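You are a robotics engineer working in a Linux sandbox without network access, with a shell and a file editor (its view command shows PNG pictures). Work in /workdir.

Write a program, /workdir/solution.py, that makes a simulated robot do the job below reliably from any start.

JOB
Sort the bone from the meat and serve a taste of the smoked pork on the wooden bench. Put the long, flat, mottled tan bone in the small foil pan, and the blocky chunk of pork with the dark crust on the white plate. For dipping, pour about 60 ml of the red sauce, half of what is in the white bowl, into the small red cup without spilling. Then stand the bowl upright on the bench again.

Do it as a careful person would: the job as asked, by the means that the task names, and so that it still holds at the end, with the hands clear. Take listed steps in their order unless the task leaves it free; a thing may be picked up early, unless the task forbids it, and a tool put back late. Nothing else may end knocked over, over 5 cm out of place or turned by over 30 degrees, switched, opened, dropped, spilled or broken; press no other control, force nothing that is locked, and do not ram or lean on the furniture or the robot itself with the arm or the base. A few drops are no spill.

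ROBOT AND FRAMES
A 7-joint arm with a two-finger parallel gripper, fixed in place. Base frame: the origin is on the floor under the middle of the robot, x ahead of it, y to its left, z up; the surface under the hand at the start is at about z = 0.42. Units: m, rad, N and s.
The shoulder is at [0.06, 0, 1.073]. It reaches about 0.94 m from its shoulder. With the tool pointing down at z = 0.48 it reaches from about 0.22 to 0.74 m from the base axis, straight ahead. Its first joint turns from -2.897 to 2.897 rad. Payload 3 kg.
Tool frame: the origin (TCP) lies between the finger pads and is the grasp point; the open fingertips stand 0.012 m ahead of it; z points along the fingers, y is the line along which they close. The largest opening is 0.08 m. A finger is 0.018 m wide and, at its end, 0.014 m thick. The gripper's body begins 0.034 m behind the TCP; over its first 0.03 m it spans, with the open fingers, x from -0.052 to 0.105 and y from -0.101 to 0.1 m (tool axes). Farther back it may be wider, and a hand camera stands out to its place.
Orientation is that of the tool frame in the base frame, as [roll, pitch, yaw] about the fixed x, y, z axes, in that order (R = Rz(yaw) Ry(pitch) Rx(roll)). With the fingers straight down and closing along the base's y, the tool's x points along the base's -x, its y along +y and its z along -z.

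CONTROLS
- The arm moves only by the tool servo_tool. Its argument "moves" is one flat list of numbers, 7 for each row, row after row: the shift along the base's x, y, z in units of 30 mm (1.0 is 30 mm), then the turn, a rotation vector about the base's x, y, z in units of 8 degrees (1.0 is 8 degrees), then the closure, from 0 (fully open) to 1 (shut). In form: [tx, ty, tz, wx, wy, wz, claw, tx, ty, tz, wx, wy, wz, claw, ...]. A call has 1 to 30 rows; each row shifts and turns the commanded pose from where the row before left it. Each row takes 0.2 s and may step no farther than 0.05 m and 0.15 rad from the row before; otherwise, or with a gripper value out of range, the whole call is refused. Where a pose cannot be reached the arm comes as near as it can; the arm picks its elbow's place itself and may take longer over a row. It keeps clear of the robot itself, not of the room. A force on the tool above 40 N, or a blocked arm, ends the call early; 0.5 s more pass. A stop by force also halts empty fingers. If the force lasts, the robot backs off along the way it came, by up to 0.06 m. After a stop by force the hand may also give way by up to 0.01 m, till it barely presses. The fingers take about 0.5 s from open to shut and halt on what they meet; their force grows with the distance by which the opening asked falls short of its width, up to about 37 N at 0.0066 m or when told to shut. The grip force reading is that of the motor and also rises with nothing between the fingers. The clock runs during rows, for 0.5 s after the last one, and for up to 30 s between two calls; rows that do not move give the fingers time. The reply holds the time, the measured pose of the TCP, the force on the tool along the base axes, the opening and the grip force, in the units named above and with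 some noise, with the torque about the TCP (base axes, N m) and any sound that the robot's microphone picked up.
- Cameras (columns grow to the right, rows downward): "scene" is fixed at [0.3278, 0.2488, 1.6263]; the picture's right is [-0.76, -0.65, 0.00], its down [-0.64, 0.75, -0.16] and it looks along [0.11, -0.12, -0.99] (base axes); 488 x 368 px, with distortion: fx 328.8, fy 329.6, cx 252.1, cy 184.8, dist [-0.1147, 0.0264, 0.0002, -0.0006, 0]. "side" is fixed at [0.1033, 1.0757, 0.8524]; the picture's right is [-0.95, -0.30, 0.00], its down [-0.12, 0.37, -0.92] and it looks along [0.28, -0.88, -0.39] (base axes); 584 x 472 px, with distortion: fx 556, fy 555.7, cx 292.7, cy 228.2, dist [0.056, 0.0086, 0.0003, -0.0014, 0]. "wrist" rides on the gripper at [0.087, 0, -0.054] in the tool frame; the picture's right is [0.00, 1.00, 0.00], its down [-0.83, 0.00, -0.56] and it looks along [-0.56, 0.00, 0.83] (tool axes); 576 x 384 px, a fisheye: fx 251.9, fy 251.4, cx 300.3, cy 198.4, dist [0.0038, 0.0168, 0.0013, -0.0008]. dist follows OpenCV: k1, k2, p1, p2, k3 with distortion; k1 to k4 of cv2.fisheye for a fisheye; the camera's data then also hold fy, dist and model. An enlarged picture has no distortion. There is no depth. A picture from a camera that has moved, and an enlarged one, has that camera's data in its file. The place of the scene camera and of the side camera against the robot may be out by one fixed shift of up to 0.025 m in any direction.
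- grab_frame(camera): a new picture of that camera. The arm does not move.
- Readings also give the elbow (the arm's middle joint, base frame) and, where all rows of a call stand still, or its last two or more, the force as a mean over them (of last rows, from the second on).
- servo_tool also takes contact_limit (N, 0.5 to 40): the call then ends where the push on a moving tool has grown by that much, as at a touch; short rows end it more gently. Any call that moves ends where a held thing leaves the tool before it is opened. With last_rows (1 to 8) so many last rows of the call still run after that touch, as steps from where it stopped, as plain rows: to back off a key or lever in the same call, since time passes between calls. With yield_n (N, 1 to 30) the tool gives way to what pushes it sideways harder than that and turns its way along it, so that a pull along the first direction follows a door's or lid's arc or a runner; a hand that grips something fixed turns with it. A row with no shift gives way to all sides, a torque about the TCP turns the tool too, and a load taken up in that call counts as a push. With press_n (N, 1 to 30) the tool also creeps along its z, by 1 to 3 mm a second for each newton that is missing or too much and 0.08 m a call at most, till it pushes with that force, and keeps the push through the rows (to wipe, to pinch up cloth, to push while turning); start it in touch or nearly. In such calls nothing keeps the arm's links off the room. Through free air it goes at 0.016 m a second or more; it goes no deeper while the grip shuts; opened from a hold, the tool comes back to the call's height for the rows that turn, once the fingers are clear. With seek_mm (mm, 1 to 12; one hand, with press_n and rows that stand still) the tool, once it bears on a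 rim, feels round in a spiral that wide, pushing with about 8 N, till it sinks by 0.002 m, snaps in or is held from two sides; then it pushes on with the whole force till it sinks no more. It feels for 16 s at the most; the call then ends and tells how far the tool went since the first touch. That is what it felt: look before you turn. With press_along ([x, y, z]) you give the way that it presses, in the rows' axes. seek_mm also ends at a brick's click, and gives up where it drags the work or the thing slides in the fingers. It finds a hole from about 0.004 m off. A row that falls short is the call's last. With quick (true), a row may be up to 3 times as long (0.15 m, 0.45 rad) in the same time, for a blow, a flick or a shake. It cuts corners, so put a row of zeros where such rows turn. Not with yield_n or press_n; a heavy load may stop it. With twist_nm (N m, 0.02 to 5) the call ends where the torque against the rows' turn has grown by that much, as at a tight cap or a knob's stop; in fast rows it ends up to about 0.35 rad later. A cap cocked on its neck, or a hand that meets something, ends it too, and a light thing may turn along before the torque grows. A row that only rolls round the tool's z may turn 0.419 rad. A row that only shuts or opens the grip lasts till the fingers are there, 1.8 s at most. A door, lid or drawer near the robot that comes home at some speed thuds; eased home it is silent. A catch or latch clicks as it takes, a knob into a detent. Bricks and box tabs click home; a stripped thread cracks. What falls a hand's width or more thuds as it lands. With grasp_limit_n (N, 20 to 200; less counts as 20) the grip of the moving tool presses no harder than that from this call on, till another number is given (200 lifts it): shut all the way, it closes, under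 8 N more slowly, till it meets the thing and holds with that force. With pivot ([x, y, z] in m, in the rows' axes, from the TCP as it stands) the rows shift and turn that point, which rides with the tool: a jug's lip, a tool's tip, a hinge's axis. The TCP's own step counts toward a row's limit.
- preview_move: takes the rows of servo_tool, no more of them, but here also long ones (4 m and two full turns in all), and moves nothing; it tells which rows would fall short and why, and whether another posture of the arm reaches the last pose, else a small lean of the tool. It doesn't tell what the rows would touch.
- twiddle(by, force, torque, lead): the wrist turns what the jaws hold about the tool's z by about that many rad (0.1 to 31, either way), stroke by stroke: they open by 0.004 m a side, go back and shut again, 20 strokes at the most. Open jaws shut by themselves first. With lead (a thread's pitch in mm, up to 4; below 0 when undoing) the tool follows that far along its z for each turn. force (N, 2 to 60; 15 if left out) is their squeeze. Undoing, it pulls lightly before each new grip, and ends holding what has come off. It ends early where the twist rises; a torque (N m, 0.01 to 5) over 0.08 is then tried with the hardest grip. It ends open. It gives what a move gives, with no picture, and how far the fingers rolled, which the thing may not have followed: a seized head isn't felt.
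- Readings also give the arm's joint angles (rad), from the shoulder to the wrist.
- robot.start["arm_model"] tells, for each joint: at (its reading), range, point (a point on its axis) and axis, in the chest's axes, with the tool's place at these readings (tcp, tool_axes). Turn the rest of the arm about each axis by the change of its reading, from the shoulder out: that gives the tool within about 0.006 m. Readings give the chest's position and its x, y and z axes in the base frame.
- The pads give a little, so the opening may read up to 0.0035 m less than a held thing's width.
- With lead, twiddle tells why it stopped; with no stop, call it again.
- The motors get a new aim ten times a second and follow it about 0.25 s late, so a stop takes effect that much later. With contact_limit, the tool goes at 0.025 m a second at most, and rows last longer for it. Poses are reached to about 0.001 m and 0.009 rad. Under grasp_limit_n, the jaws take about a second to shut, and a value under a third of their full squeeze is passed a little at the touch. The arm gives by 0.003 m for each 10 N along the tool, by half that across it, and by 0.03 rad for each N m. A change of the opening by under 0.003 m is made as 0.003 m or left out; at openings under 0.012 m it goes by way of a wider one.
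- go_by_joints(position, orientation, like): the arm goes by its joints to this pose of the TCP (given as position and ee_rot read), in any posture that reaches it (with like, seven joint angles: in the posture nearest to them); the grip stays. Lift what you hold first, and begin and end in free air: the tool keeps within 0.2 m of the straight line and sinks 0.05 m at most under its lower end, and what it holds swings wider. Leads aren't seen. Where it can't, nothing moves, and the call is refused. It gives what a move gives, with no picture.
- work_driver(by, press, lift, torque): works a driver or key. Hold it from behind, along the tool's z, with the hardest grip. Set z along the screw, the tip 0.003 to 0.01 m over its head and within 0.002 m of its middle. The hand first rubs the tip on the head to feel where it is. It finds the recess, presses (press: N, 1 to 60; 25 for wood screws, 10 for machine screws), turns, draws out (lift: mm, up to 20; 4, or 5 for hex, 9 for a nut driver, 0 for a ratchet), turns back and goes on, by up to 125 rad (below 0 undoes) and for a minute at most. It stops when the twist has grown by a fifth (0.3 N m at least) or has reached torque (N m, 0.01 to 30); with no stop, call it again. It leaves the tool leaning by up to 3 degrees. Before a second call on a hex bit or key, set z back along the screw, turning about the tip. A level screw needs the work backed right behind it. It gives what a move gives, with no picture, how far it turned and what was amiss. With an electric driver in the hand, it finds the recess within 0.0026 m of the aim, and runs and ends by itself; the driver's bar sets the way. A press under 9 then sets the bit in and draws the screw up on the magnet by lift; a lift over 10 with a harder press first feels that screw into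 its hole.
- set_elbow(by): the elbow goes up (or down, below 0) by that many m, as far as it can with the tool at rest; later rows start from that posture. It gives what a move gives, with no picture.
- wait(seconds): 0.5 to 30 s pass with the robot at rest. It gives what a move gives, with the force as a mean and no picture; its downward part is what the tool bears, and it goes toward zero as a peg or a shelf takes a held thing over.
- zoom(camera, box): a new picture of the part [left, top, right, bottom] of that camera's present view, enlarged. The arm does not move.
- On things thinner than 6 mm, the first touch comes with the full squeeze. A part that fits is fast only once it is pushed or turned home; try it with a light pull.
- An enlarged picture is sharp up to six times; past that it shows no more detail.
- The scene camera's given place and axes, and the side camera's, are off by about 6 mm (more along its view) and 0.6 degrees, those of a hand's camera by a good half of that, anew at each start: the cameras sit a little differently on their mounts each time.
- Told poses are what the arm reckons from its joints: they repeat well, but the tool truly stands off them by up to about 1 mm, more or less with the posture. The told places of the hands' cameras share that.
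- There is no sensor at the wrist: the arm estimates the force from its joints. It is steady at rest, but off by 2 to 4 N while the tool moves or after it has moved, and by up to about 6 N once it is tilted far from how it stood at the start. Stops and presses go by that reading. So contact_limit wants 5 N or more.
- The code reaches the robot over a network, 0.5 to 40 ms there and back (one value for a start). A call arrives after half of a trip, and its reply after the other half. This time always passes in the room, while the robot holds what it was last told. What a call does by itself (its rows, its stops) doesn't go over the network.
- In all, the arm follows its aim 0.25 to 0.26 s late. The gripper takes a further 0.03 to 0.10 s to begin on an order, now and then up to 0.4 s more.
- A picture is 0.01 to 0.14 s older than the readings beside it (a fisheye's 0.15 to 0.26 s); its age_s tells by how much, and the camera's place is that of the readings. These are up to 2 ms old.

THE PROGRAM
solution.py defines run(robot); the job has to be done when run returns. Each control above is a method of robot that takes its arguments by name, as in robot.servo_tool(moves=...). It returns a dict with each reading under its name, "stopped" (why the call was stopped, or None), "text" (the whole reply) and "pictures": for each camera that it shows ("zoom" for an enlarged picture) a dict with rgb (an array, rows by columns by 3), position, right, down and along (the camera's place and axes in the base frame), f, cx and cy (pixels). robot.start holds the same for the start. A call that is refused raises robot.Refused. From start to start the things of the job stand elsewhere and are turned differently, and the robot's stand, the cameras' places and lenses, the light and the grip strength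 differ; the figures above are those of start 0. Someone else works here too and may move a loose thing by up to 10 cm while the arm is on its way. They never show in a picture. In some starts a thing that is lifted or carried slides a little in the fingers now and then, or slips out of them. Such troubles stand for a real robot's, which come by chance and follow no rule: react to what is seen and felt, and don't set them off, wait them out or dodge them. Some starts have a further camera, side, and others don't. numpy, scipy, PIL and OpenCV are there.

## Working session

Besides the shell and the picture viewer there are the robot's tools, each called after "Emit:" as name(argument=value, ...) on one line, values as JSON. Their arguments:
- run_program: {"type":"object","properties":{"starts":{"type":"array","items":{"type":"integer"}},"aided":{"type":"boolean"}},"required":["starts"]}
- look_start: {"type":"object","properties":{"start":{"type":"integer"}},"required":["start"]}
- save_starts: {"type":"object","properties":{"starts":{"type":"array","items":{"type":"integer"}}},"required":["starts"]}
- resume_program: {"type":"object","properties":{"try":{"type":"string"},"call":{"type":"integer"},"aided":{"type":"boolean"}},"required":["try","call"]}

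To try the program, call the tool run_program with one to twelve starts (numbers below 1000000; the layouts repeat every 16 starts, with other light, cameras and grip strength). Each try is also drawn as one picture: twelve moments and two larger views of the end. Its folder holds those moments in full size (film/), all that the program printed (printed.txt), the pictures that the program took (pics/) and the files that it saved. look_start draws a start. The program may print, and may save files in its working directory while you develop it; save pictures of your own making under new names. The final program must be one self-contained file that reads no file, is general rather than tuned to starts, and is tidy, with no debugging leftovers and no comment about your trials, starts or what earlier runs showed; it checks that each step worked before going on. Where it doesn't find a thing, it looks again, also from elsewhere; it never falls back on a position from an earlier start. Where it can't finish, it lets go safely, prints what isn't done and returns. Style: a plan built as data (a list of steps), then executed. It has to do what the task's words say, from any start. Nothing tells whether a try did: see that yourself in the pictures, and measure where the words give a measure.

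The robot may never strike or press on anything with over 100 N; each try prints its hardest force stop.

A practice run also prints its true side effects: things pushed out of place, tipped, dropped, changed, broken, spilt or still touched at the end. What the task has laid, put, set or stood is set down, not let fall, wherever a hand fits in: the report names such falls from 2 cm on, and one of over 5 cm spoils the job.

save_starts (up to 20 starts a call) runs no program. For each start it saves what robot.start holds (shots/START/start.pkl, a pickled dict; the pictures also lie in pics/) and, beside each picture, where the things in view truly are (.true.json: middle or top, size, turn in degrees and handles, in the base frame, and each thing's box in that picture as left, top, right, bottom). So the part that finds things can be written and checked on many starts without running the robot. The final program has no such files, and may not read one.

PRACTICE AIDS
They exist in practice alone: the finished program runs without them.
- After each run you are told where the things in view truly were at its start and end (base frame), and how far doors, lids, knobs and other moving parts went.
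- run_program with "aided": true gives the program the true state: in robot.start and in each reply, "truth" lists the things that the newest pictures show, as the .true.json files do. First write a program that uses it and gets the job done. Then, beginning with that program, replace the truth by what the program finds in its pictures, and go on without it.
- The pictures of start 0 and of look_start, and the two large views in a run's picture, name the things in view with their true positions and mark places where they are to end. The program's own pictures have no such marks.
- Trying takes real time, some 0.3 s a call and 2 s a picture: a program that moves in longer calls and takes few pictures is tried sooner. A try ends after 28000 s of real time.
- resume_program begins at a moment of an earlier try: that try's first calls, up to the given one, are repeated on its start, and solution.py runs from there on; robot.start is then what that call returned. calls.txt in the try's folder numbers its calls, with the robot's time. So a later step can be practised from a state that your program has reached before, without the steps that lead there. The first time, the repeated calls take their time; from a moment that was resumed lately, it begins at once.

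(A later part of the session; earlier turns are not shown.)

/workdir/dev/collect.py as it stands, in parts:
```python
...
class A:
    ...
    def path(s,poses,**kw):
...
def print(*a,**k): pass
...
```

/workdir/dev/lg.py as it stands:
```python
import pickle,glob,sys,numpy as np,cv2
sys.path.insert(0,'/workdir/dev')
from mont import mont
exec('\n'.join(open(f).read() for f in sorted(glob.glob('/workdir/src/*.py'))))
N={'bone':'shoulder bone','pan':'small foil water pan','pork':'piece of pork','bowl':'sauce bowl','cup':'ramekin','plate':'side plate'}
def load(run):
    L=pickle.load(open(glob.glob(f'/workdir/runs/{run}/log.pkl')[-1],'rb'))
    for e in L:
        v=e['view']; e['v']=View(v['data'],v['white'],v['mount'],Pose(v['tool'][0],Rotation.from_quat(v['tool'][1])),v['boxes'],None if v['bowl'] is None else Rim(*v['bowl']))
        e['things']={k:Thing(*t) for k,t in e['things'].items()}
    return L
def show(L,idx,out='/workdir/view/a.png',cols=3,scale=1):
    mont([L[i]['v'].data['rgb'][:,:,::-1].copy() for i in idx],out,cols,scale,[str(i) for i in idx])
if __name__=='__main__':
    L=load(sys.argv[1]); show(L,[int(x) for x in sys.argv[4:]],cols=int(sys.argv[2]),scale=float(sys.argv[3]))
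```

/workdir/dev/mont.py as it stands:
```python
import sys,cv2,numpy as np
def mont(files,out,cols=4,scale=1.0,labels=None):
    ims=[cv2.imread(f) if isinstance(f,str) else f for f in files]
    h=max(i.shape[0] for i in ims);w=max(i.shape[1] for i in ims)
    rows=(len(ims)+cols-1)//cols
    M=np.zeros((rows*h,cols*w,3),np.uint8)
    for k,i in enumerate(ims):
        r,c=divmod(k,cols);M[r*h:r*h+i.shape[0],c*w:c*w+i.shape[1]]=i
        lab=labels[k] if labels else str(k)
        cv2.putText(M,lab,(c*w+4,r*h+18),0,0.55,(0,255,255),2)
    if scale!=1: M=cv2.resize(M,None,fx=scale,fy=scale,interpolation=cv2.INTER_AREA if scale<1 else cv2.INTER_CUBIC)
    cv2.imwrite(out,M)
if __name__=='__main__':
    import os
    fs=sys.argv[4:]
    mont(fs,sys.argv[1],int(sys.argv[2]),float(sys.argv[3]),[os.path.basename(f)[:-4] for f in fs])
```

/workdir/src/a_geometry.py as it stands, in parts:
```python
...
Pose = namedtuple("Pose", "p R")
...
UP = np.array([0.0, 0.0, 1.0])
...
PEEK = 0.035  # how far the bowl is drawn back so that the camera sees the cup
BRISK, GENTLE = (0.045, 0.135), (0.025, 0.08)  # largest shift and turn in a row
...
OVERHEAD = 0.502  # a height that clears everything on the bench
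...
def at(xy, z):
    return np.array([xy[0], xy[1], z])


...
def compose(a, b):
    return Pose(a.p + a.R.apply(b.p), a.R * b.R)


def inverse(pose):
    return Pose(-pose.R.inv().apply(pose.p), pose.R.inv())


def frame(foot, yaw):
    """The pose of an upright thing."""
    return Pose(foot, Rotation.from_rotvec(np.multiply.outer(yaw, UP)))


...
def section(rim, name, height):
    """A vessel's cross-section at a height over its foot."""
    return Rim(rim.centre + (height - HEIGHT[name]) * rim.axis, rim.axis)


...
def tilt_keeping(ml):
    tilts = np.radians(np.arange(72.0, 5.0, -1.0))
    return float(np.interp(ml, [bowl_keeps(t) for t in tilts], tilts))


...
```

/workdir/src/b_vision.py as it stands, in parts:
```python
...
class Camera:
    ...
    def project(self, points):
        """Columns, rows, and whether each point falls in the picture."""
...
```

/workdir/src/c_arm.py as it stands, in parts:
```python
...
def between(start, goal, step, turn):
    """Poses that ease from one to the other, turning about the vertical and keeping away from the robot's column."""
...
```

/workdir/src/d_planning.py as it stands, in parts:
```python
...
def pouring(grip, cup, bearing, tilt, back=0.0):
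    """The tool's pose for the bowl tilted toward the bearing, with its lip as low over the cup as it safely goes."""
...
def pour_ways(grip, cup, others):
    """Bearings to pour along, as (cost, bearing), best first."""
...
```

View /workdir/view/a.png

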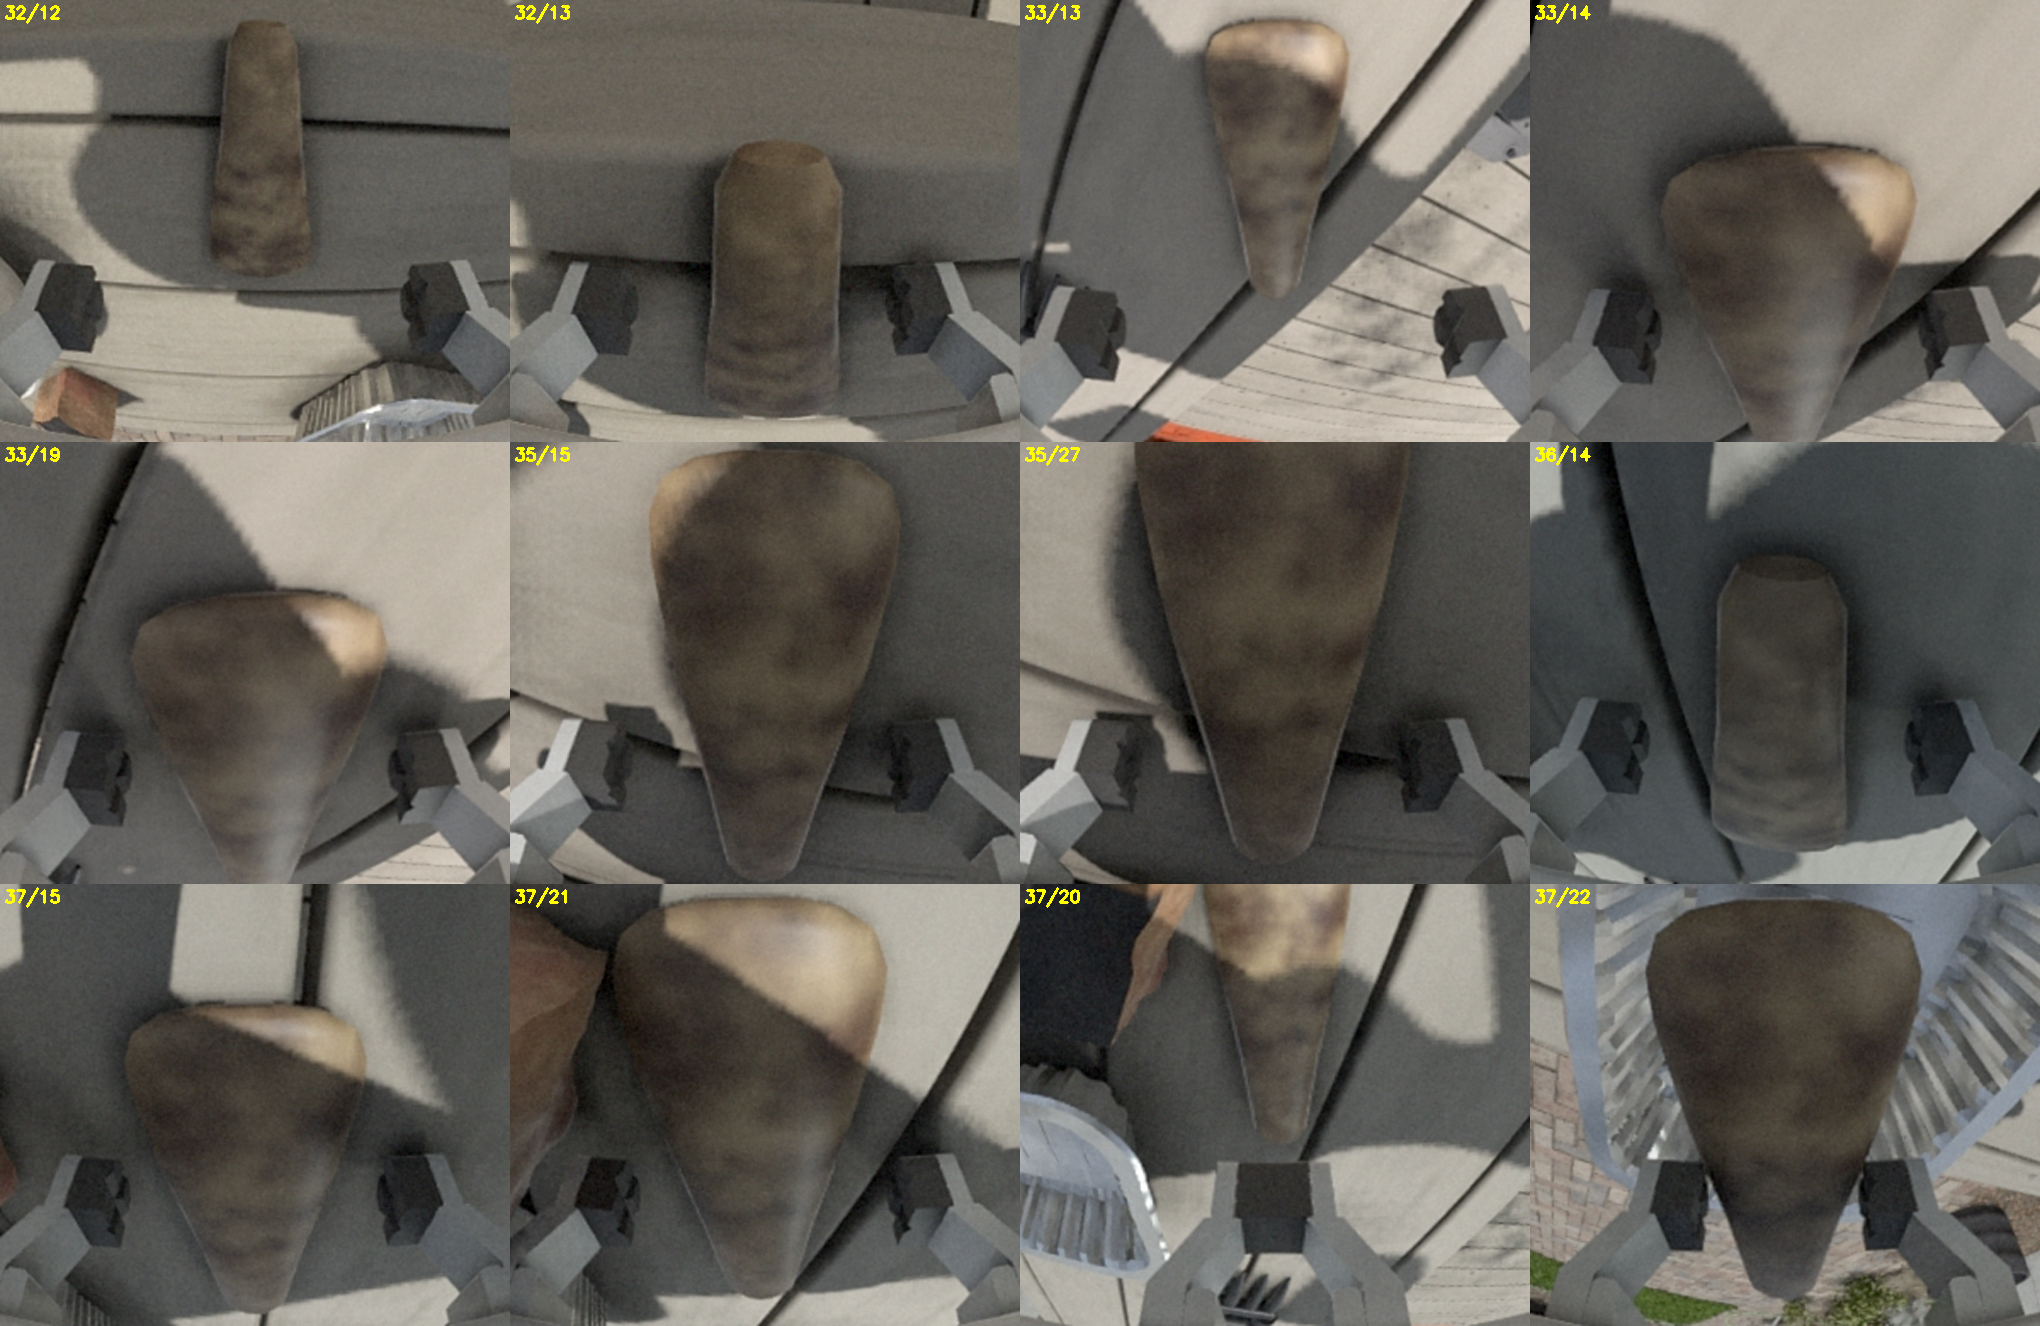

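```bash
cd /workdir && for s in 36; do echo "#### $s"; awk '/== take_bowl/{p=1} p' runs/009_start$s/log.txt | awk '!/rim\[.*bowl/ || (++n%3==1)' | cut -c1-190 | head -120; done
```

```text
#### 36
 192.3 == take_bowl ()
   #121 t195.9 n11 p[0.3472, -0.3611, 0.6102] e[-3.138, -0.002, 2.241] F[-2.2, -1.9, -0.5] gap0.0662 0.1  []
 195.9 see[46] cup r0.12 [ 0.351 -0.358] 0 s0.94 z0.610 err 1
   #123 t198.7 n11 p[0.1591, -0.5187, 0.6106] e[3.137, -0.002, 1.756] F[-0.9, 0.3, -1.9] gap0.0662 0.1  []
 198.7 see[47] plate r0.12 [ 0.16  -0.519] 0 s0.78 z0.611 err 1
   #125 t202.8 n17 p[0.4345, -0.1738, 0.6092] e[-3.136, 0.002, 2.707] F[-1.3, -0.2, -2.8] gap0.0662 0.1  []
 202.8 see[48] bowl r0.12 [ 0.436 -0.175] 0 s0.72 z0.609 err 0
   #127 t203.9 n3 p[0.4369, -0.1749, 0.6105] e[3.14, -0.002, 2.705] F[-1.6, -0.8, -2.6] gap0.0662 0.0  []
 203.9 see[49] bowl r0.12 [ 0.436 -0.176] 0 s0.72 z0.611 err 1
 203.9 rim[50] bowl [ 0.4353 -0.1755  0.4812] moved [-0.7  0.5  0.2] tilt 0.0 (was 0.0) q0.89 ([0.436, -0.175, 0.451], 0)
 203.9 sauce bowl 113.42348352330083
   #130 t205.4 n2 p[0.4368, -0.175, 0.6104] e[3.14, -0.002, 2.705] F[-1.8, -0.6, -2.6] gap0.0403 0.0  []
   #132 t207.3 n6 p[0.4705, -0.1016, 0.5158] e[-2.895, 0.003, 2.705] F[-0.2, -1.7, -1.3] gap0.0403 0.1  []
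 207.3 see[51] bowl r0.12 [ 0.437 -0.177] 0 s0.70 z0.516 err 2
 207.3 see[52] bowl r0.03 [ 0.436 -0.178] 0 s0.69 z0.516 err 3
   #135 t210.8 n14 p[0.4645, -0.1126, 0.4653] e[-2.897, 0.003, 2.705] F[-0.9, -2.5, -2.6] gap0.0403 0.0  []
 210.8 see[53] bowl r0.05 [ 0.435 -0.177] 0 s0.29 z0.465 err 2
   #137 t213.0 n6 p[0.4644, -0.1142, 0.4671] e[-2.882, -0.002, 2.706] F[-1.3, -3.9, 0.4] gap0.0042 33.5  []
   #138 t214.1 n3 p[0.4648, -0.1124, 0.4889] e[-2.92, -0.002, 2.702] F[-1.9, 0.0, -5.9] gap0.0037 32.9  []
 214.1 rim[54] bowl [ 0.4321 -0.171   0.5002] moved [-0.  0.  0.] tilt 5.2 (was 5.2) q0.71 ([0.435, -0.17, 0.468], 5)
   #140 t216.2 n5 p[0.4668, -0.1194, 0.5407] e[-2.831, -0.019, 2.705] F[0.3, -2.2, -5.6] gap0.0037 33.1  []
 216.2 == pour ()
   #142 t220.1 n16 p[0.4553, -0.209, 0.5504] e[3.021, 0.005, 2.603] F[-0.7, -1.6, -5.0] gap0.0037 32.7  []
 220.1 see[55] cup r0.12 [ 0.349 -0.363] 0 s0.54 z0.550 err 6
   #145 t221.2 n2 p[0.4545, -0.2154, 0.5503] e[3.011, 0.005, 2.588] F[-0.5, -2.3, -5.4] gap0.0037 33.4  []
 221.2 see[56] cup r0.12 [ 0.348 -0.363] 0 s0.52 z0.550 err 6
 221.2 see[57] cup r0.03 [ 0.349 -0.362] 0 s0.52 z0.550 err 5
 221.2 rim[58] bowl [ 0.4168 -0.2688  0.5313] moved [ 0.  -0.  -0.1] tilt 25.2 (was 25.2) q0.78 ([0.425, -0.259, 0.502], 25)
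   #149 t223.7 n6 p[0.4308, -0.2479, 0.5657] e[2.923, 0.01, 2.581] F[-2.1, -2.1, -6.3] gap0.0037 32.5  []
 223.7 rim[59] bowl [ 0.3936 -0.2994  0.5401] moved [-0.2 -0.1 -0.3] tilt 29.9 (was 30.0) q0.75 ([0.404, -0.288, 0.513], 30)
 223.7 rim[59] cup [ 0.3487 -0.3621  0.464 ] moved [-0.3 -0.1 -2. ] tilt 0.0 (was 0.0) q0.64 ([0.352, -0.358, 0.443], 0)
   #151 t226.0 n5 p[0.4295, -0.2502, 0.5665] e[2.876, 0.016, 2.582] F[-0.6, -2.3, -5.4] gap0.0037 33.2  []
 226.0 rim[60] bowl [ 0.393  -0.3012  0.5378] moved [-0.1 -0.1 -0.3] tilt 32.5 (was 32.5) q0.76 ([0.404, -0.288, 0.511], 33)
 226.0 rim[60] cup [ 0.349  -0.3616  0.4634] moved [-0.   0.4 -2.6] tilt 0.0 (was 0.0) q0.66 ([0.352, -0.358, 0.443], 0)
   #153 t228.3 n5 p[0.4275, -0.2521, 0.5721] e[2.838, 0.019, 2.578] F[-1.2, -3.7, -8.6] gap0.0037 33.2  []
 228.3 rim[61] bowl [ 0.3916 -0.3019  0.5412] moved [-0.1 -0.  -0.1] tilt 34.9 (was 35.0) q0.78 ([0.403, -0.288, 0.515], 35)
 228.3 rim[61] cup [ 0.3493 -0.3598  0.4655] moved [ 0.3  2.2 -0.5] tilt 0.0 (was 0.0) q0.68 ([0.352, -0.358, 0.443], 0)
   #155 t230.3 n4 p[0.4258, -0.2547, 0.5745] e[2.81, 0.021, 2.578] F[-1.2, -2.4, -7.8] gap0.0037 33.2  []
 230.3 rim[62] bowl [ 0.3907 -0.3039  0.5423] moved [ 0. -0. -0.] tilt 36.6 (was 36.6) q0.79 ([0.403, -0.29, 0.517], 37)
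 230.3 rim[62] cup [ 0.3503 -0.3599  0.4644] moved [ 1.3  2.1 -1.6] tilt 0.0 (was 0.0) q0.69 ([0.352, -0.358, 0.443], 0)
   #157 t232.8 n6 p[0.4237, -0.2577, 0.5776] e[2.761, 0.023, 2.578] F[-0.9, -1.4, -6.3] gap0.0037 33.4  []
 232.8 rim[63] bowl [ 0.3892 -0.3057  0.5418] moved [0.  0.  0.1] tilt 39.3 (was 39.3) q0.76 ([0.402, -0.291, 0.518], 39)
 232.8 rim[63] cup [ 0.3493 -0.3597  0.4652] moved [ 0.3  2.3 -0.8] tilt 0.0 (was 0.0) q0.71 ([0.352, -0.358, 0.443], 0)
   #159 t234.2 n1 p[0.4243, -0.2569, 0.5786] e[2.761, 0.023, 2.578] F[-1.0, -1.6, -6.3] gap0.0037 32.6  []
   #161 t240.3 n5 p[0.4343, -0.2436, 0.5585] e[3.005, 0.005, 2.585] F[-2.5, -1.4, -5.5] gap0.0037 32.9  []
   #163 t244.3 n10 p[0.4511, -0.22, 0.5481] e[-2.838, -0.014, 2.576] F[-1.8, -1.5, -4.2] gap0.0037 33.0  []
   #164 t247.4 n13 p[0.3496, -0.3623, 0.6101] e[-2.834, -0.024, 2.196] F[-1.1, 0.0, -5.5] gap0.0037 32.7  []
 247.4 see[64] cup r0.12 [ 0.351 -0.359] 0 s0.90 z0.610 err 1
 247.4 rim[65] cup [ 0.3512 -0.359   0.4662] moved [ 0.2 -0.   0.2] tilt 0.0 (was 0.0) q0.91 ([0.352, -0.358, 0.443], 0)
 247.4 sauce cup 31.28985505257925
   #168 t253.4 n25 p[0.4533, -0.2107, 0.5584] e[3.009, 0.003, 2.595] F[-1.1, -1.3, -4.6] gap0.0037 33.2  []
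 253.4 see[66] cup r0.12 [ 0.351 -0.357] 0 s0.59 z0.558 err 1
 253.4 see[67] cup r0.03 [ 0.351 -0.358] 0 s0.61 z0.558 err 1
 253.4 rim[68] bowl [ 0.4161 -0.2639  0.5388] moved [ 0. -0. -0.] tilt 25.3 (was 25.3) q0.80 ([0.424, -0.254, 0.51], 25)
   #172 t256.4 n8 p[0.4272, -0.2489, 0.5729] e[2.82, 0.023, 2.597] F[-2.9, -1.5, -4.6] gap0.0037 33.0  []
 256.4 rim[69] bowl [ 0.3925 -0.2988  0.5409] moved [ 0. -0.  0.] tilt 35.9 (was 35.9) q0.77 ([0.404, -0.285, 0.515], 36)
 256.4 rim[69] cup [ 0.3492 -0.3585  0.4661] moved [-1.8 -0.5  0.1] tilt 0.0 (was 0.0) q0.69 ([0.352, -0.358, 0.443], 0)
   #174 t258.9 n6 p[0.4248, -0.2521, 0.5778] e[2.761, 0.023, 2.595] F[-0.8, -2.3, -5.6] gap0.0037 33.1  []
 258.9 rim[70] bowl [ 0.3914 -0.3003  0.5423] moved [-0.1 -0.  -0.1] tilt 39.3 (was 39.3) q0.78 ([0.404, -0.285, 0.518], 39)
 258.9 rim[70] cup [ 0.3493 -0.3598  0.4659] moved [-1.7 -1.8 -0.1] tilt 0.0 (was 0.0) q0.72 ([0.352, -0.358, 0.443], 0)
   #176 t261.1 n5 p[0.422, -0.2545, 0.5815] e[2.726, 0.024, 2.592] F[-2.1, -1.9, -5.6] gap0.0037 33.1  []
 261.1 rim[71] bowl [ 0.3891 -0.3014  0.5443] moved [-0.  0. -0.] tilt 41.3 (was 41.3) q0.78 ([0.402, -0.286, 0.52], 41)
 261.1 rim[71] cup [ 0.3496 -0.3568  0.466 ] moved [-1.4  1.2  0. ] tilt 0.0 (was 0.0) q0.73 ([0.352, -0.358, 0.443], 0)
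   #178 t263.6 n6 p[0.4207, -0.259, 0.5839] e[2.677, 0.03, 2.592] F[-0.1, -0.9, -6.1] gap0.0037 33.1  []
 263.6 rim[72] bowl [ 0.389  -0.305   0.5438] moved [-0.  0.  0.] tilt 44.1 (was 44.1) q0.76 ([0.403, -0.288, 0.521], 44)
 263.6 rim[72] cup [ 0.3491 -0.3597  0.4655] moved [-1.9 -1.7 -0.5] tilt 0.0 (was 0.0) q0.74 ([0.352, -0.358, 0.443], 0)
   #180 t265.1 n1 p[0.4209, -0.2577, 0.5843] e[2.677, 0.03, 2.592] F[0.0, -0.8, -5.9] gap0.0037 33.1  []
   #182 t271.5 n7 p[0.434, -0.2387, 0.5586] e[3.004, 0.007, 2.588] F[-0.6, -2.6, -4.7] gap0.0037 33.3  []
   #184 t275.5 n10 p[0.4501, -0.215, 0.5471] e[-2.836, -0.019, 2.587] F[-1.1, -1.2, -4.3] gap0.0037 33.0  []
   #185 t278.7 n13 p[0.3511, -0.3581, 0.6105] e[-2.836, -0.019, 2.204] F[-0.2, -2.5, -5.3] gap0.0037 33.0  []
 278.7 see[73] cup r0.12 [ 0.35 -0.36] 0 s0.90 z0.611 err 3
 278.7 rim[74] cup [ 0.3508 -0.3593  0.4658] moved [ 0.8  0.7 -0.2] tilt 0.0 (was 0.0) q0.91 ([0.352, -0.358, 0.443], 0)
 278.7 sauce cup 54.44589115246909
 278.7 == stand_bowl ()
   #188 t280.0 n2 p[0.3511, -0.358, 0.6105] e[-2.836, -0.019, 2.204] F[0.1, -2.4, -5.3] gap0.0037 32.4  []
   #189 t284.1 n18 p[0.4677, -0.1174, 0.5478] e[-2.838, -0.019, 2.696] F[-1.7, -2.9, -3.8] gap0.0037 32.5  []
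 284.1 rim[75] bowl [ 0.4346 -0.1769  0.558 ] moved [-0.  0.  0.] tilt 0.2 (was 0.2) q0.68 ([0.436, -0.177, 0.526], 1)
   #191 t285.7 n2 p[0.4677, -0.1174, 0.5479] e[-2.84, -0.026, 2.697] F[-1.3, -2.2, -3.8] gap0.0037 32.7  []
   #193 t290.6 n22 p[0.469, -0.1171, 0.4727] e[-2.839, -0.023, 2.697] F[-0.6, -1.1, -4.3] gap0.0037 32.9 stopped in row 22: the force on the tool changed by as much as was asked; the command
   #194 t292.9 n7 p[0.4679, -0.1174, 0.4729] e[-2.833, -0.022, 2.696] F[-1.0, -0.8, -2.0] gap0.04 0.1  []
   #195 t294.0 n3 p[0.4748, -0.1043, 0.52] e[-2.835, -0.021, 2.696] F[-0.2, -1.7, -1.4] gap0.04 0.0  []
 294.0 == sauce_served ()
   #196 t296.0 n7 p[0.4356, -0.1776, 0.6098] e[-3.141, -0.003, 2.705] F[-1.0, -2.3, -2.2] gap0.04 0.1  []
 296.0 see[76] bowl r0.12 [ 0.435 -0.178] 0 s0.73 z0.610 err 1
 296.0 sauce bowl 40.23405775850729
   #199 t298.6 n9 p[0.3497, -0.36, 0.6094] e[3.14, 0.004, 2.248] F[-1.9, -3.2, -2.8] gap0.04 0.0  []
 298.6 see[78] cup r0.12 [ 0.351 -0.359] 0 s0.94 z0.609 err 1
 298.6 rim[79] cup [ 0.3509 -0.3591  0.4661] moved [-0.1 -0.1  0.1] tilt 0.0 (was 0.0) q0.92 ([0.352, -0.358, 0.443], 0)
 298.6 sauce cup 51.66049546147226
 298.6 == clear_away ()
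   #202 t300.5 n5 p[0.3496, -0.3595, 0.7] e[3.14, 0.004, 2.248] F[-0.9, -1.8, -1.4] gap0.04 0.1  []
```

View /workdir/runs/009_start36/film.png

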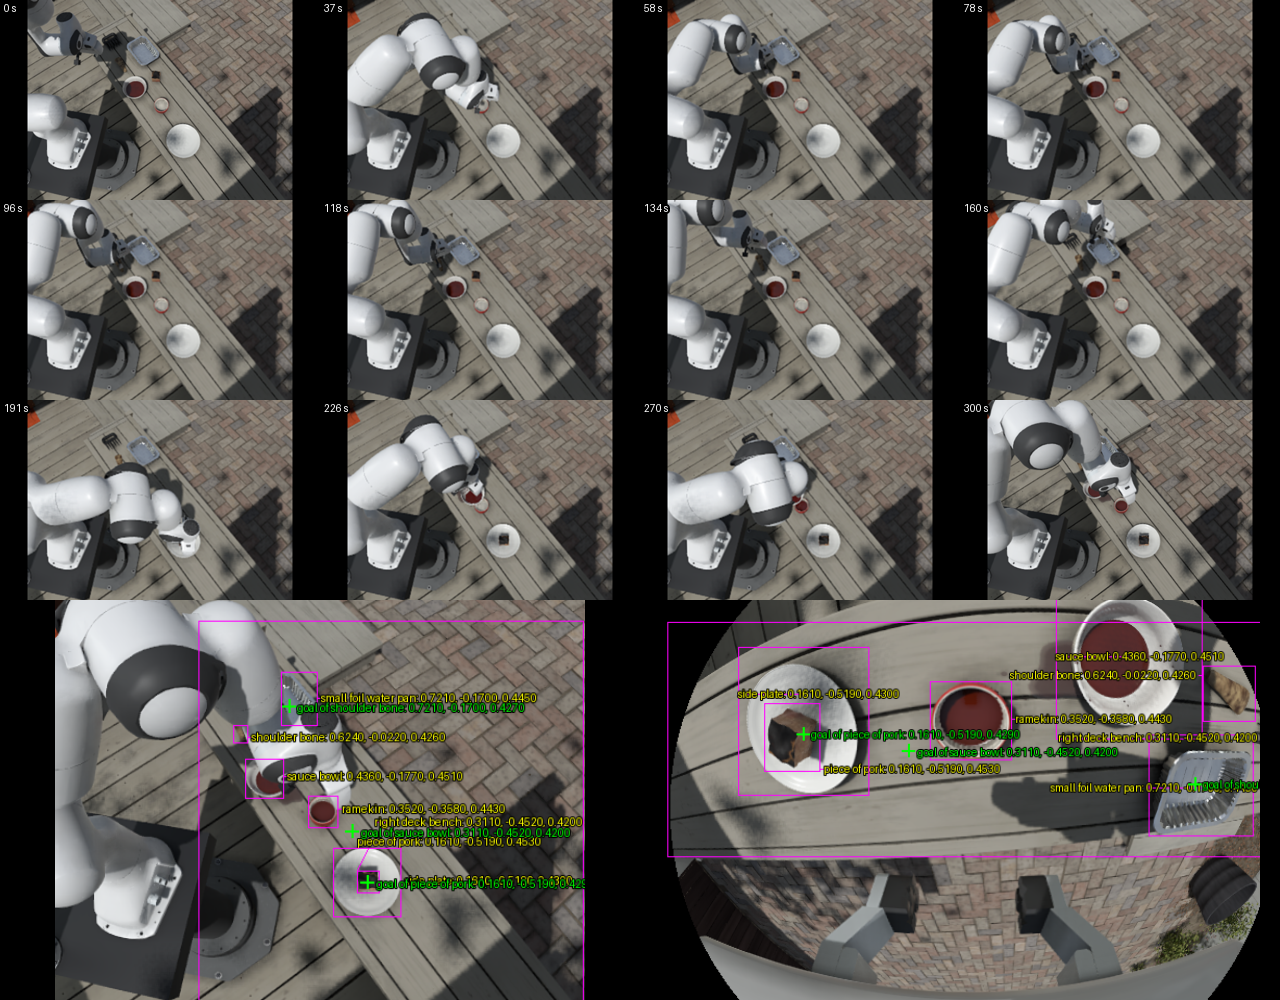

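```bash
cd /workdir && python3 - <<'E'
import sys;sys.path.insert(0,'/workdir/dev')
from lg import *
L=load('009_start36'); ims=[];lab=[]
for i in (58,60,61,62,63,64,65,68,72,74,78,79):
    im=L[i]['v'].data['rgb'][:,:,::-1]; im=(255*(im/255.)**.75).astype(np.uint8)
    if im.shape[0]>400: im=im[96:480]
    ims.append(im.copy()); lab.append(str(i))
mont(ims,'/workdir/view/a.png',3,1.1,lab)
E
for s in 32 33 34 35 37; do echo $s; grep -E "sauce (cup|bowl)" runs/009_start$s/log.txt | awk '{printf "%s:%.0f ",$3,$4}'; echo;  grep -E "rim\[.*bowl" runs/009_start$s/log.txt | sed 's/.*), *//; s/.*\], //' | tr -d ')' | uniq | tr '\n' ' '; echo; done
```

```text
32
bowl:113 cup:44 cup:62 bowl:49 cup:61 
0 5 25 30 33 34 37 40 25 36 39 42 0 
33
bowl:113 cup:47 cup:48 cup:59 bowl:52 cup:58 
0 6 26 30 33 35 37 39 1 6 26 36 39 41 0 
34
bowl:118 cup:36 cup:63 bowl:45 cup:60 
0 5 24 29 33 35 38 25 35 38 40 43 1 0 
35
bowl:113 cup:44 cup:59 bowl:52 cup:55 
0 6 25 30 32 35 37 39 25 36 39 42 0 
37
bowl:116 cup:44 cup:56 bowl:52 cup:54 
0 5 25 31 32 35 37 39 26 36 39 42 1 0 
```

View /workdir/view/a.png

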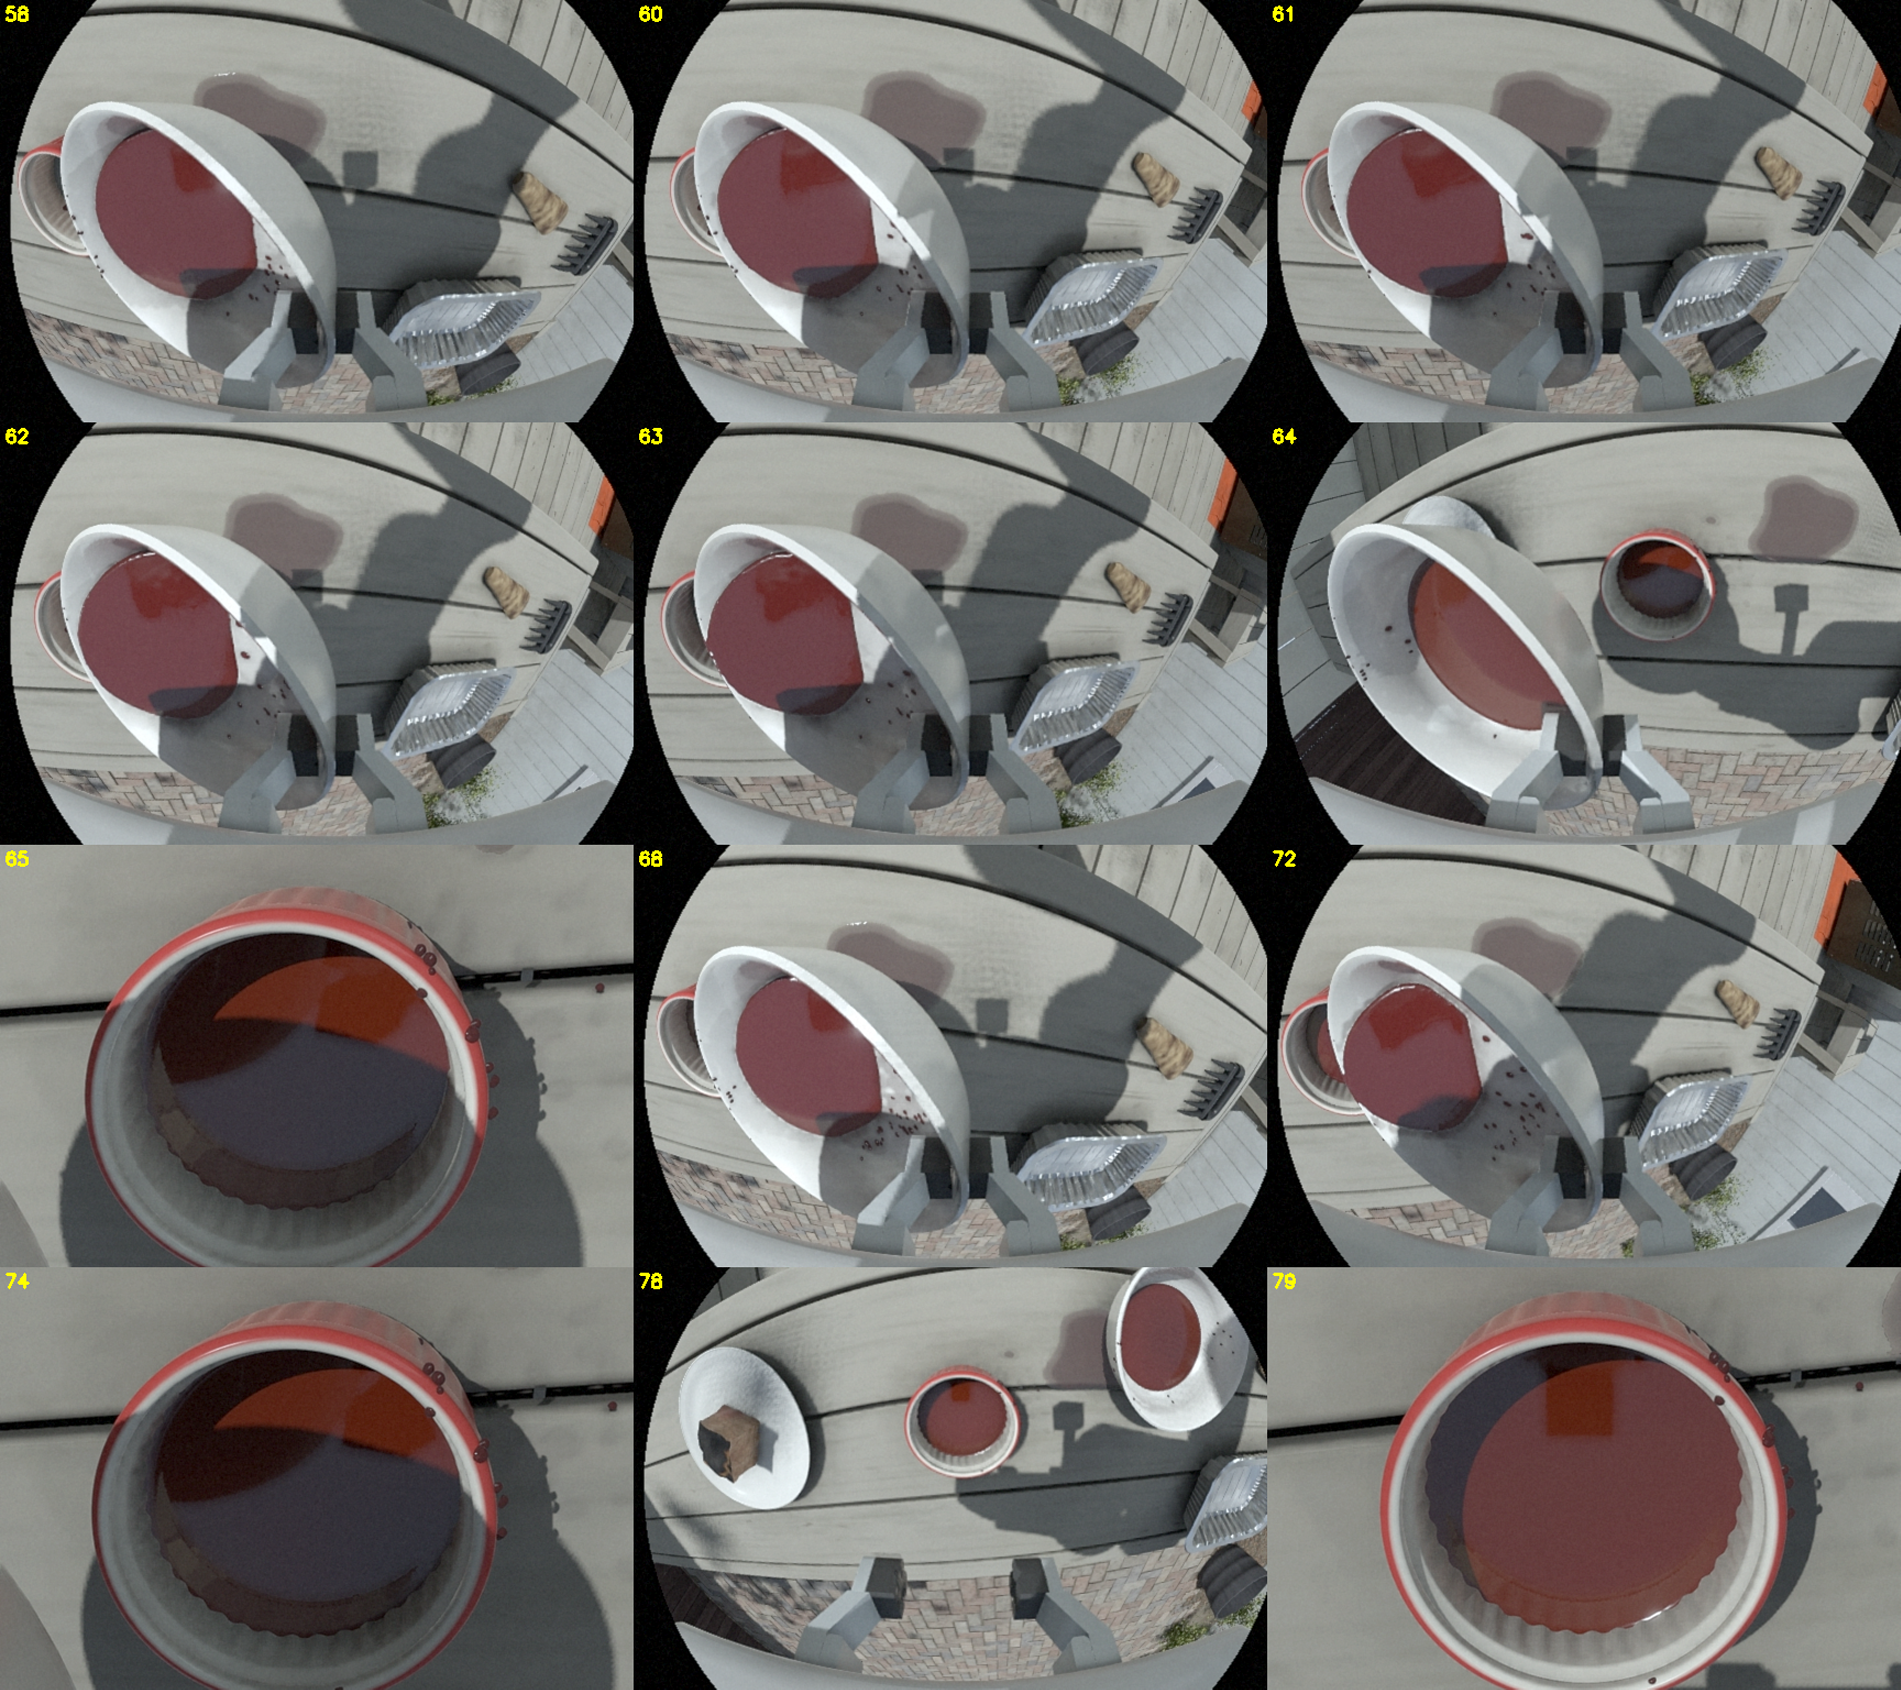

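```bash
cd /workdir && python3 - <<'E'
import sys;sys.path.insert(0,'/workdir/dev')
from lg import *
L=load('009_start36'); ims=[];lab=[]
for i in (52,53,54,55,56,57):
    im=L[i]['v'].data['rgb'][:,:,::-1]; im=(255*(im/255.)**.75).astype(np.uint8)
    ims.append(im.copy()); lab.append(str(i))
mont(ims,'/workdir/view/a.png',3,1.1,lab)
v=L[64]['v']
xs=np.arange(.25,.55,.001); ys=np.arange(-.45,-.1,.001)
P=np.stack(np.broadcast_arrays(xs[:,None],ys[None,:],.42),-1); c,r,_=v.project(P)
k=np.argmin((c-(1810-1267)/1.1)**2+(r-(520-422)/1.1)**2); print(P.reshape(-1,3)[k])
E
sed -n 135,146p runs/009_start36/calls.txt | cut -c1-400
```

```text
[ 0.41  -0.227  0.42 ]
135 210.8 s servo_tool
136 210.8 s grab_frame
137 213.0 s servo_tool
138 214.1 s servo_tool
139 214.1 s grab_frame
140 216.2 s servo_tool
141 216.3 s preview_move
142 220.1 s servo_tool
143 220.1 s grab_frame
144 220.2 s preview_move
145 221.2 s servo_tool
146 221.2 s grab_frame
```

View /workdir/view/a.png

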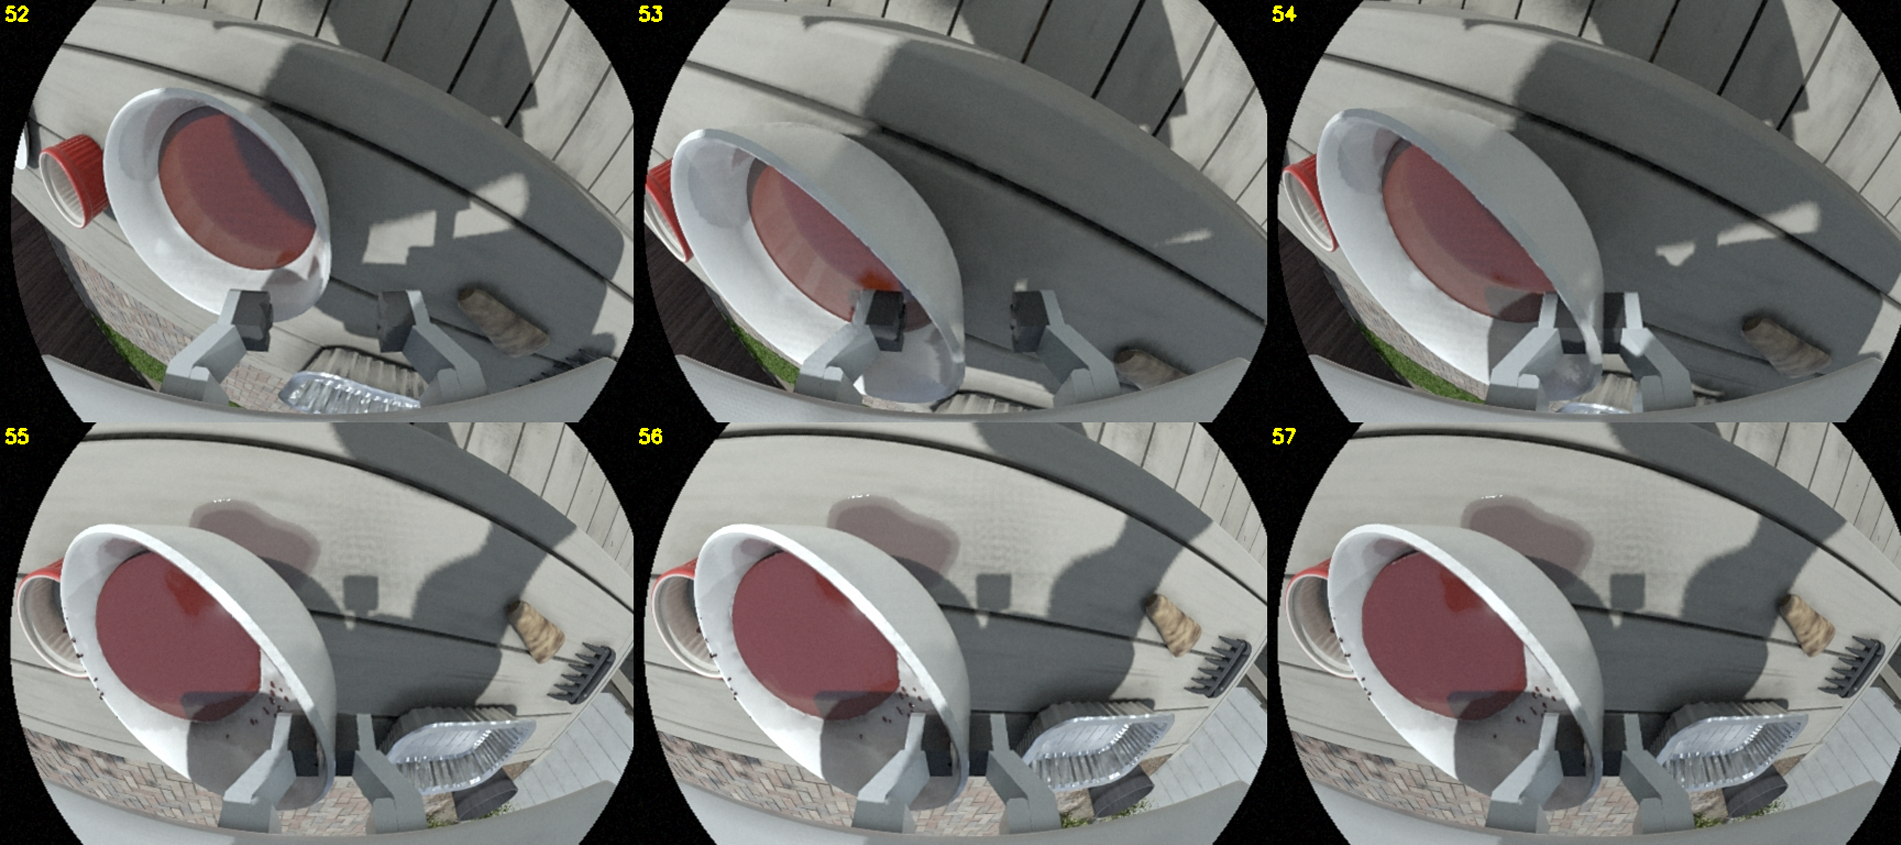

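```bash
cd /workdir && cat > dev/grips.py <<'E'
import sys;sys.path.insert(0,'/workdir/dev')
from lg import *
for run in sys.argv[1:]:
    L=load(run); last=None
    for i,e in enumerate(L):
        v=e['v']
        if v.bowl is None: continue
        c=v.tool.R.inv().apply(v.bowl.centre-v.tool.p); a=v.tool.R.inv().apply(v.bowl.axis)
        s=f"c{np.round(c*1e3)} a{np.round(np.degrees(np.arcsin(a[:2])),1)}"
        if s!=last: print(run[-2:],i,f"t{e['t']:.0f}",s,'tilt %.0f'%np.degrees(np.arccos(min(v.bowl.axis[2],1))),e['truth'].get(N['bowl'],{}).get('tilt'))
        last=s
E
python3 dev/grips.py 009_start36 009_start32; python3 - <<'E'
import sys;sys.path.insert(0,'/workdir/dev')
from lg import *
L=load('009_start36'); e=L[55]; v=e['v']; rim=v.bowl; tool=v.tool
lip=rim.centre-tool.p; lip-=(lip@rim.axis)*rim.axis; lip/=np.linalg.norm(lip)
R=Rotation.from_matrix(np.stack([lip,np.cross(rim.axis,lip),rim.axis],1)); grip=compose(inverse(tool),Pose(section(rim,'bowl',0).centre,R))
now=Pose(np.array([0.4668,-0.1194,0.5407]),Rotation.from_euler('xyz',[-2.831,-0.019,2.705]))
th=e['things']; cup=th['cup']; oth=[t for k,t in th.items() if k not in('cup','bowl')]
b=pour_ways(grip,cup,oth)[0][1]; safe=tilt_keeping(113.4)-np.radians(8)
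peek=pouring(grip,cup,b,safe,PEEK); over=compose(frame(at(compose(peek,grip).p,OVERHEAD-.005),b),inverse(grip))
for p in [q for a,c in((now,over),(over,peek)) for q in between(a,c,*GENTLE)]:
    w=compose(p,grip); print(np.round(w.p+w.R.apply([0,0,.02]),4),'lip',np.round(w.p+w.R.apply([.075,0,.061]),3),'%.1f'%np.degrees(np.arccos(min(1,w.R.apply(UP)[2]))))
E
ls runs/009_start36 runs/009_start36/film; sed -n 1,5p runs/009_start36/printed.txt
```

```text
36 54 t214 c[  0. -71.   2.] a[ -0. -14.] tilt 1 5
36 55 t220 c[  5. -68.   4.] a[  1.3 -17.7] tilt 25 25
36 59 t224 c[  4. -67.  10.] a[  1.4 -17.7] tilt 30 30
36 60 t226 c[  4. -67.  11.] a[  1.  -17.4] tilt 33 33
36 61 t228 c[  4. -68.  11.] a[  1.1 -17.3] tilt 35 35
36 62 t230 c[  4. -68.  11.] a[  1.1 -17.5] tilt 37 37
36 69 t256 c[  4. -67.  11.] a[  1.3 -17.7] tilt 36 36
36 70 t259 c[  5. -68.  11.] a[  1.1 -17.4] tilt 39 39
36 71 t261 c[  4. -67.  11.] a[  1.1 -17.4] tilt 41 41
36 72 t264 c[  4. -67.  11.] a[  1.2 -17.4] tilt 44 44
36 73 t279 c[  4. -68.  11.] a[  1.1 -17.4] tilt 0 0
32 33 t126 c[  0. -71.   2.] a[ -0. -14.] tilt 1 5
32 34 t132 c[ -0. -68.   4.] a[ -0.1 -17.3] tilt 25 25
32 37 t135 c[ -0. -67.   4.] a[  0.1 -17.6] tilt 30 30
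32 38 t137 c[ -0. -67.   3.] a[  0.2 -17.5] tilt 33 33
32 39 t139 c[ -0. -67.   4.] a[  0.3 -17.6] tilt 34 34
32 40 t141 c[ -1. -67.   4.] a[  0.2 -17.6] tilt 37 37
32 41 t144 c[ -0. -68.   4.] a[  0.1 -17.5] tilt 39 40
32 42 t158 c[ -0. -67.   4.] a[  0.1 -17.5] tilt 0 0
32 47 t167 c[ -1. -68.   5.] a[  0.3 -17.6] tilt 36 36
32 48 t169 c[ -1. -67.   4.] a[  0.2 -17.5] tilt 39 39
32 49 t172 c[ -0. -68.   4.] a[  0.1 -17.4] tilt 42 42
32 50 t187 c[ -0. -67.   4.] a[  0.1 -17.4] tilt 0 0
[ 0.4348 -0.1841  0.5169] lip [ 0.398 -0.249  0.558] 0.2
[ 0.434  -0.2004  0.517 ] lip [ 0.395 -0.265  0.558] 0.1
[ 0.433  -0.2197  0.517 ] lip [ 0.392 -0.283  0.558] 0.1
[ 0.4322 -0.2359  0.517 ] lip [ 0.39  -0.298  0.558] 0.0
[ 0.4318 -0.2427  0.517 ] lip [ 0.389 -0.304  0.558] 0.0
[ 0.4315 -0.2431  0.5163] lip [ 0.388 -0.305  0.556] 0.9
[ 0.4308 -0.2441  0.5146] lip [ 0.387 -0.307  0.551] 3.2
[ 0.4299 -0.2454  0.5122] lip [ 0.384 -0.31   0.544] 6.5
[ 0.429  -0.2467  0.5095] lip [ 0.382 -0.313  0.536] 10.5
[ 0.4282 -0.2479  0.5068] lip [ 0.381 -0.316  0.527] 14.7
[ 0.4276 -0.2487  0.5044] lip [ 0.379 -0.318  0.519] 18.6
[ 0.4272 -0.2493  0.5026] lip [ 0.378 -0.319  0.513] 22.0
[ 0.427  -0.2496  0.5014] lip [ 0.378 -0.319  0.508] 24.3
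[ 0.4269 -0.2496  0.501 ] lip [ 0.378 -0.32   0.506] 25.2
runs/009_start36:
calls.txt
film
film.png
log.pkl
log.txt
pics
printed.txt
solution.py

runs/009_start36/film:
00_0s.png
01_37s.png
02_58s.png
03_78s.png
04_96s.png
05_118s.png
06_134s.png
07_160s.png
08_191s.png
09_226s.png
10_270s.png
11_300s.png
Trying to put the bone in the foil pan: a move was stopped.
While letting go: the bone slipped out of the fingers.
Trying to put the bone in the foil pan: a move was stopped.
While letting go: the bone slipped out of the fingers.
Trying to put the bone in the foil pan: the fingers did not close on the bone.
```

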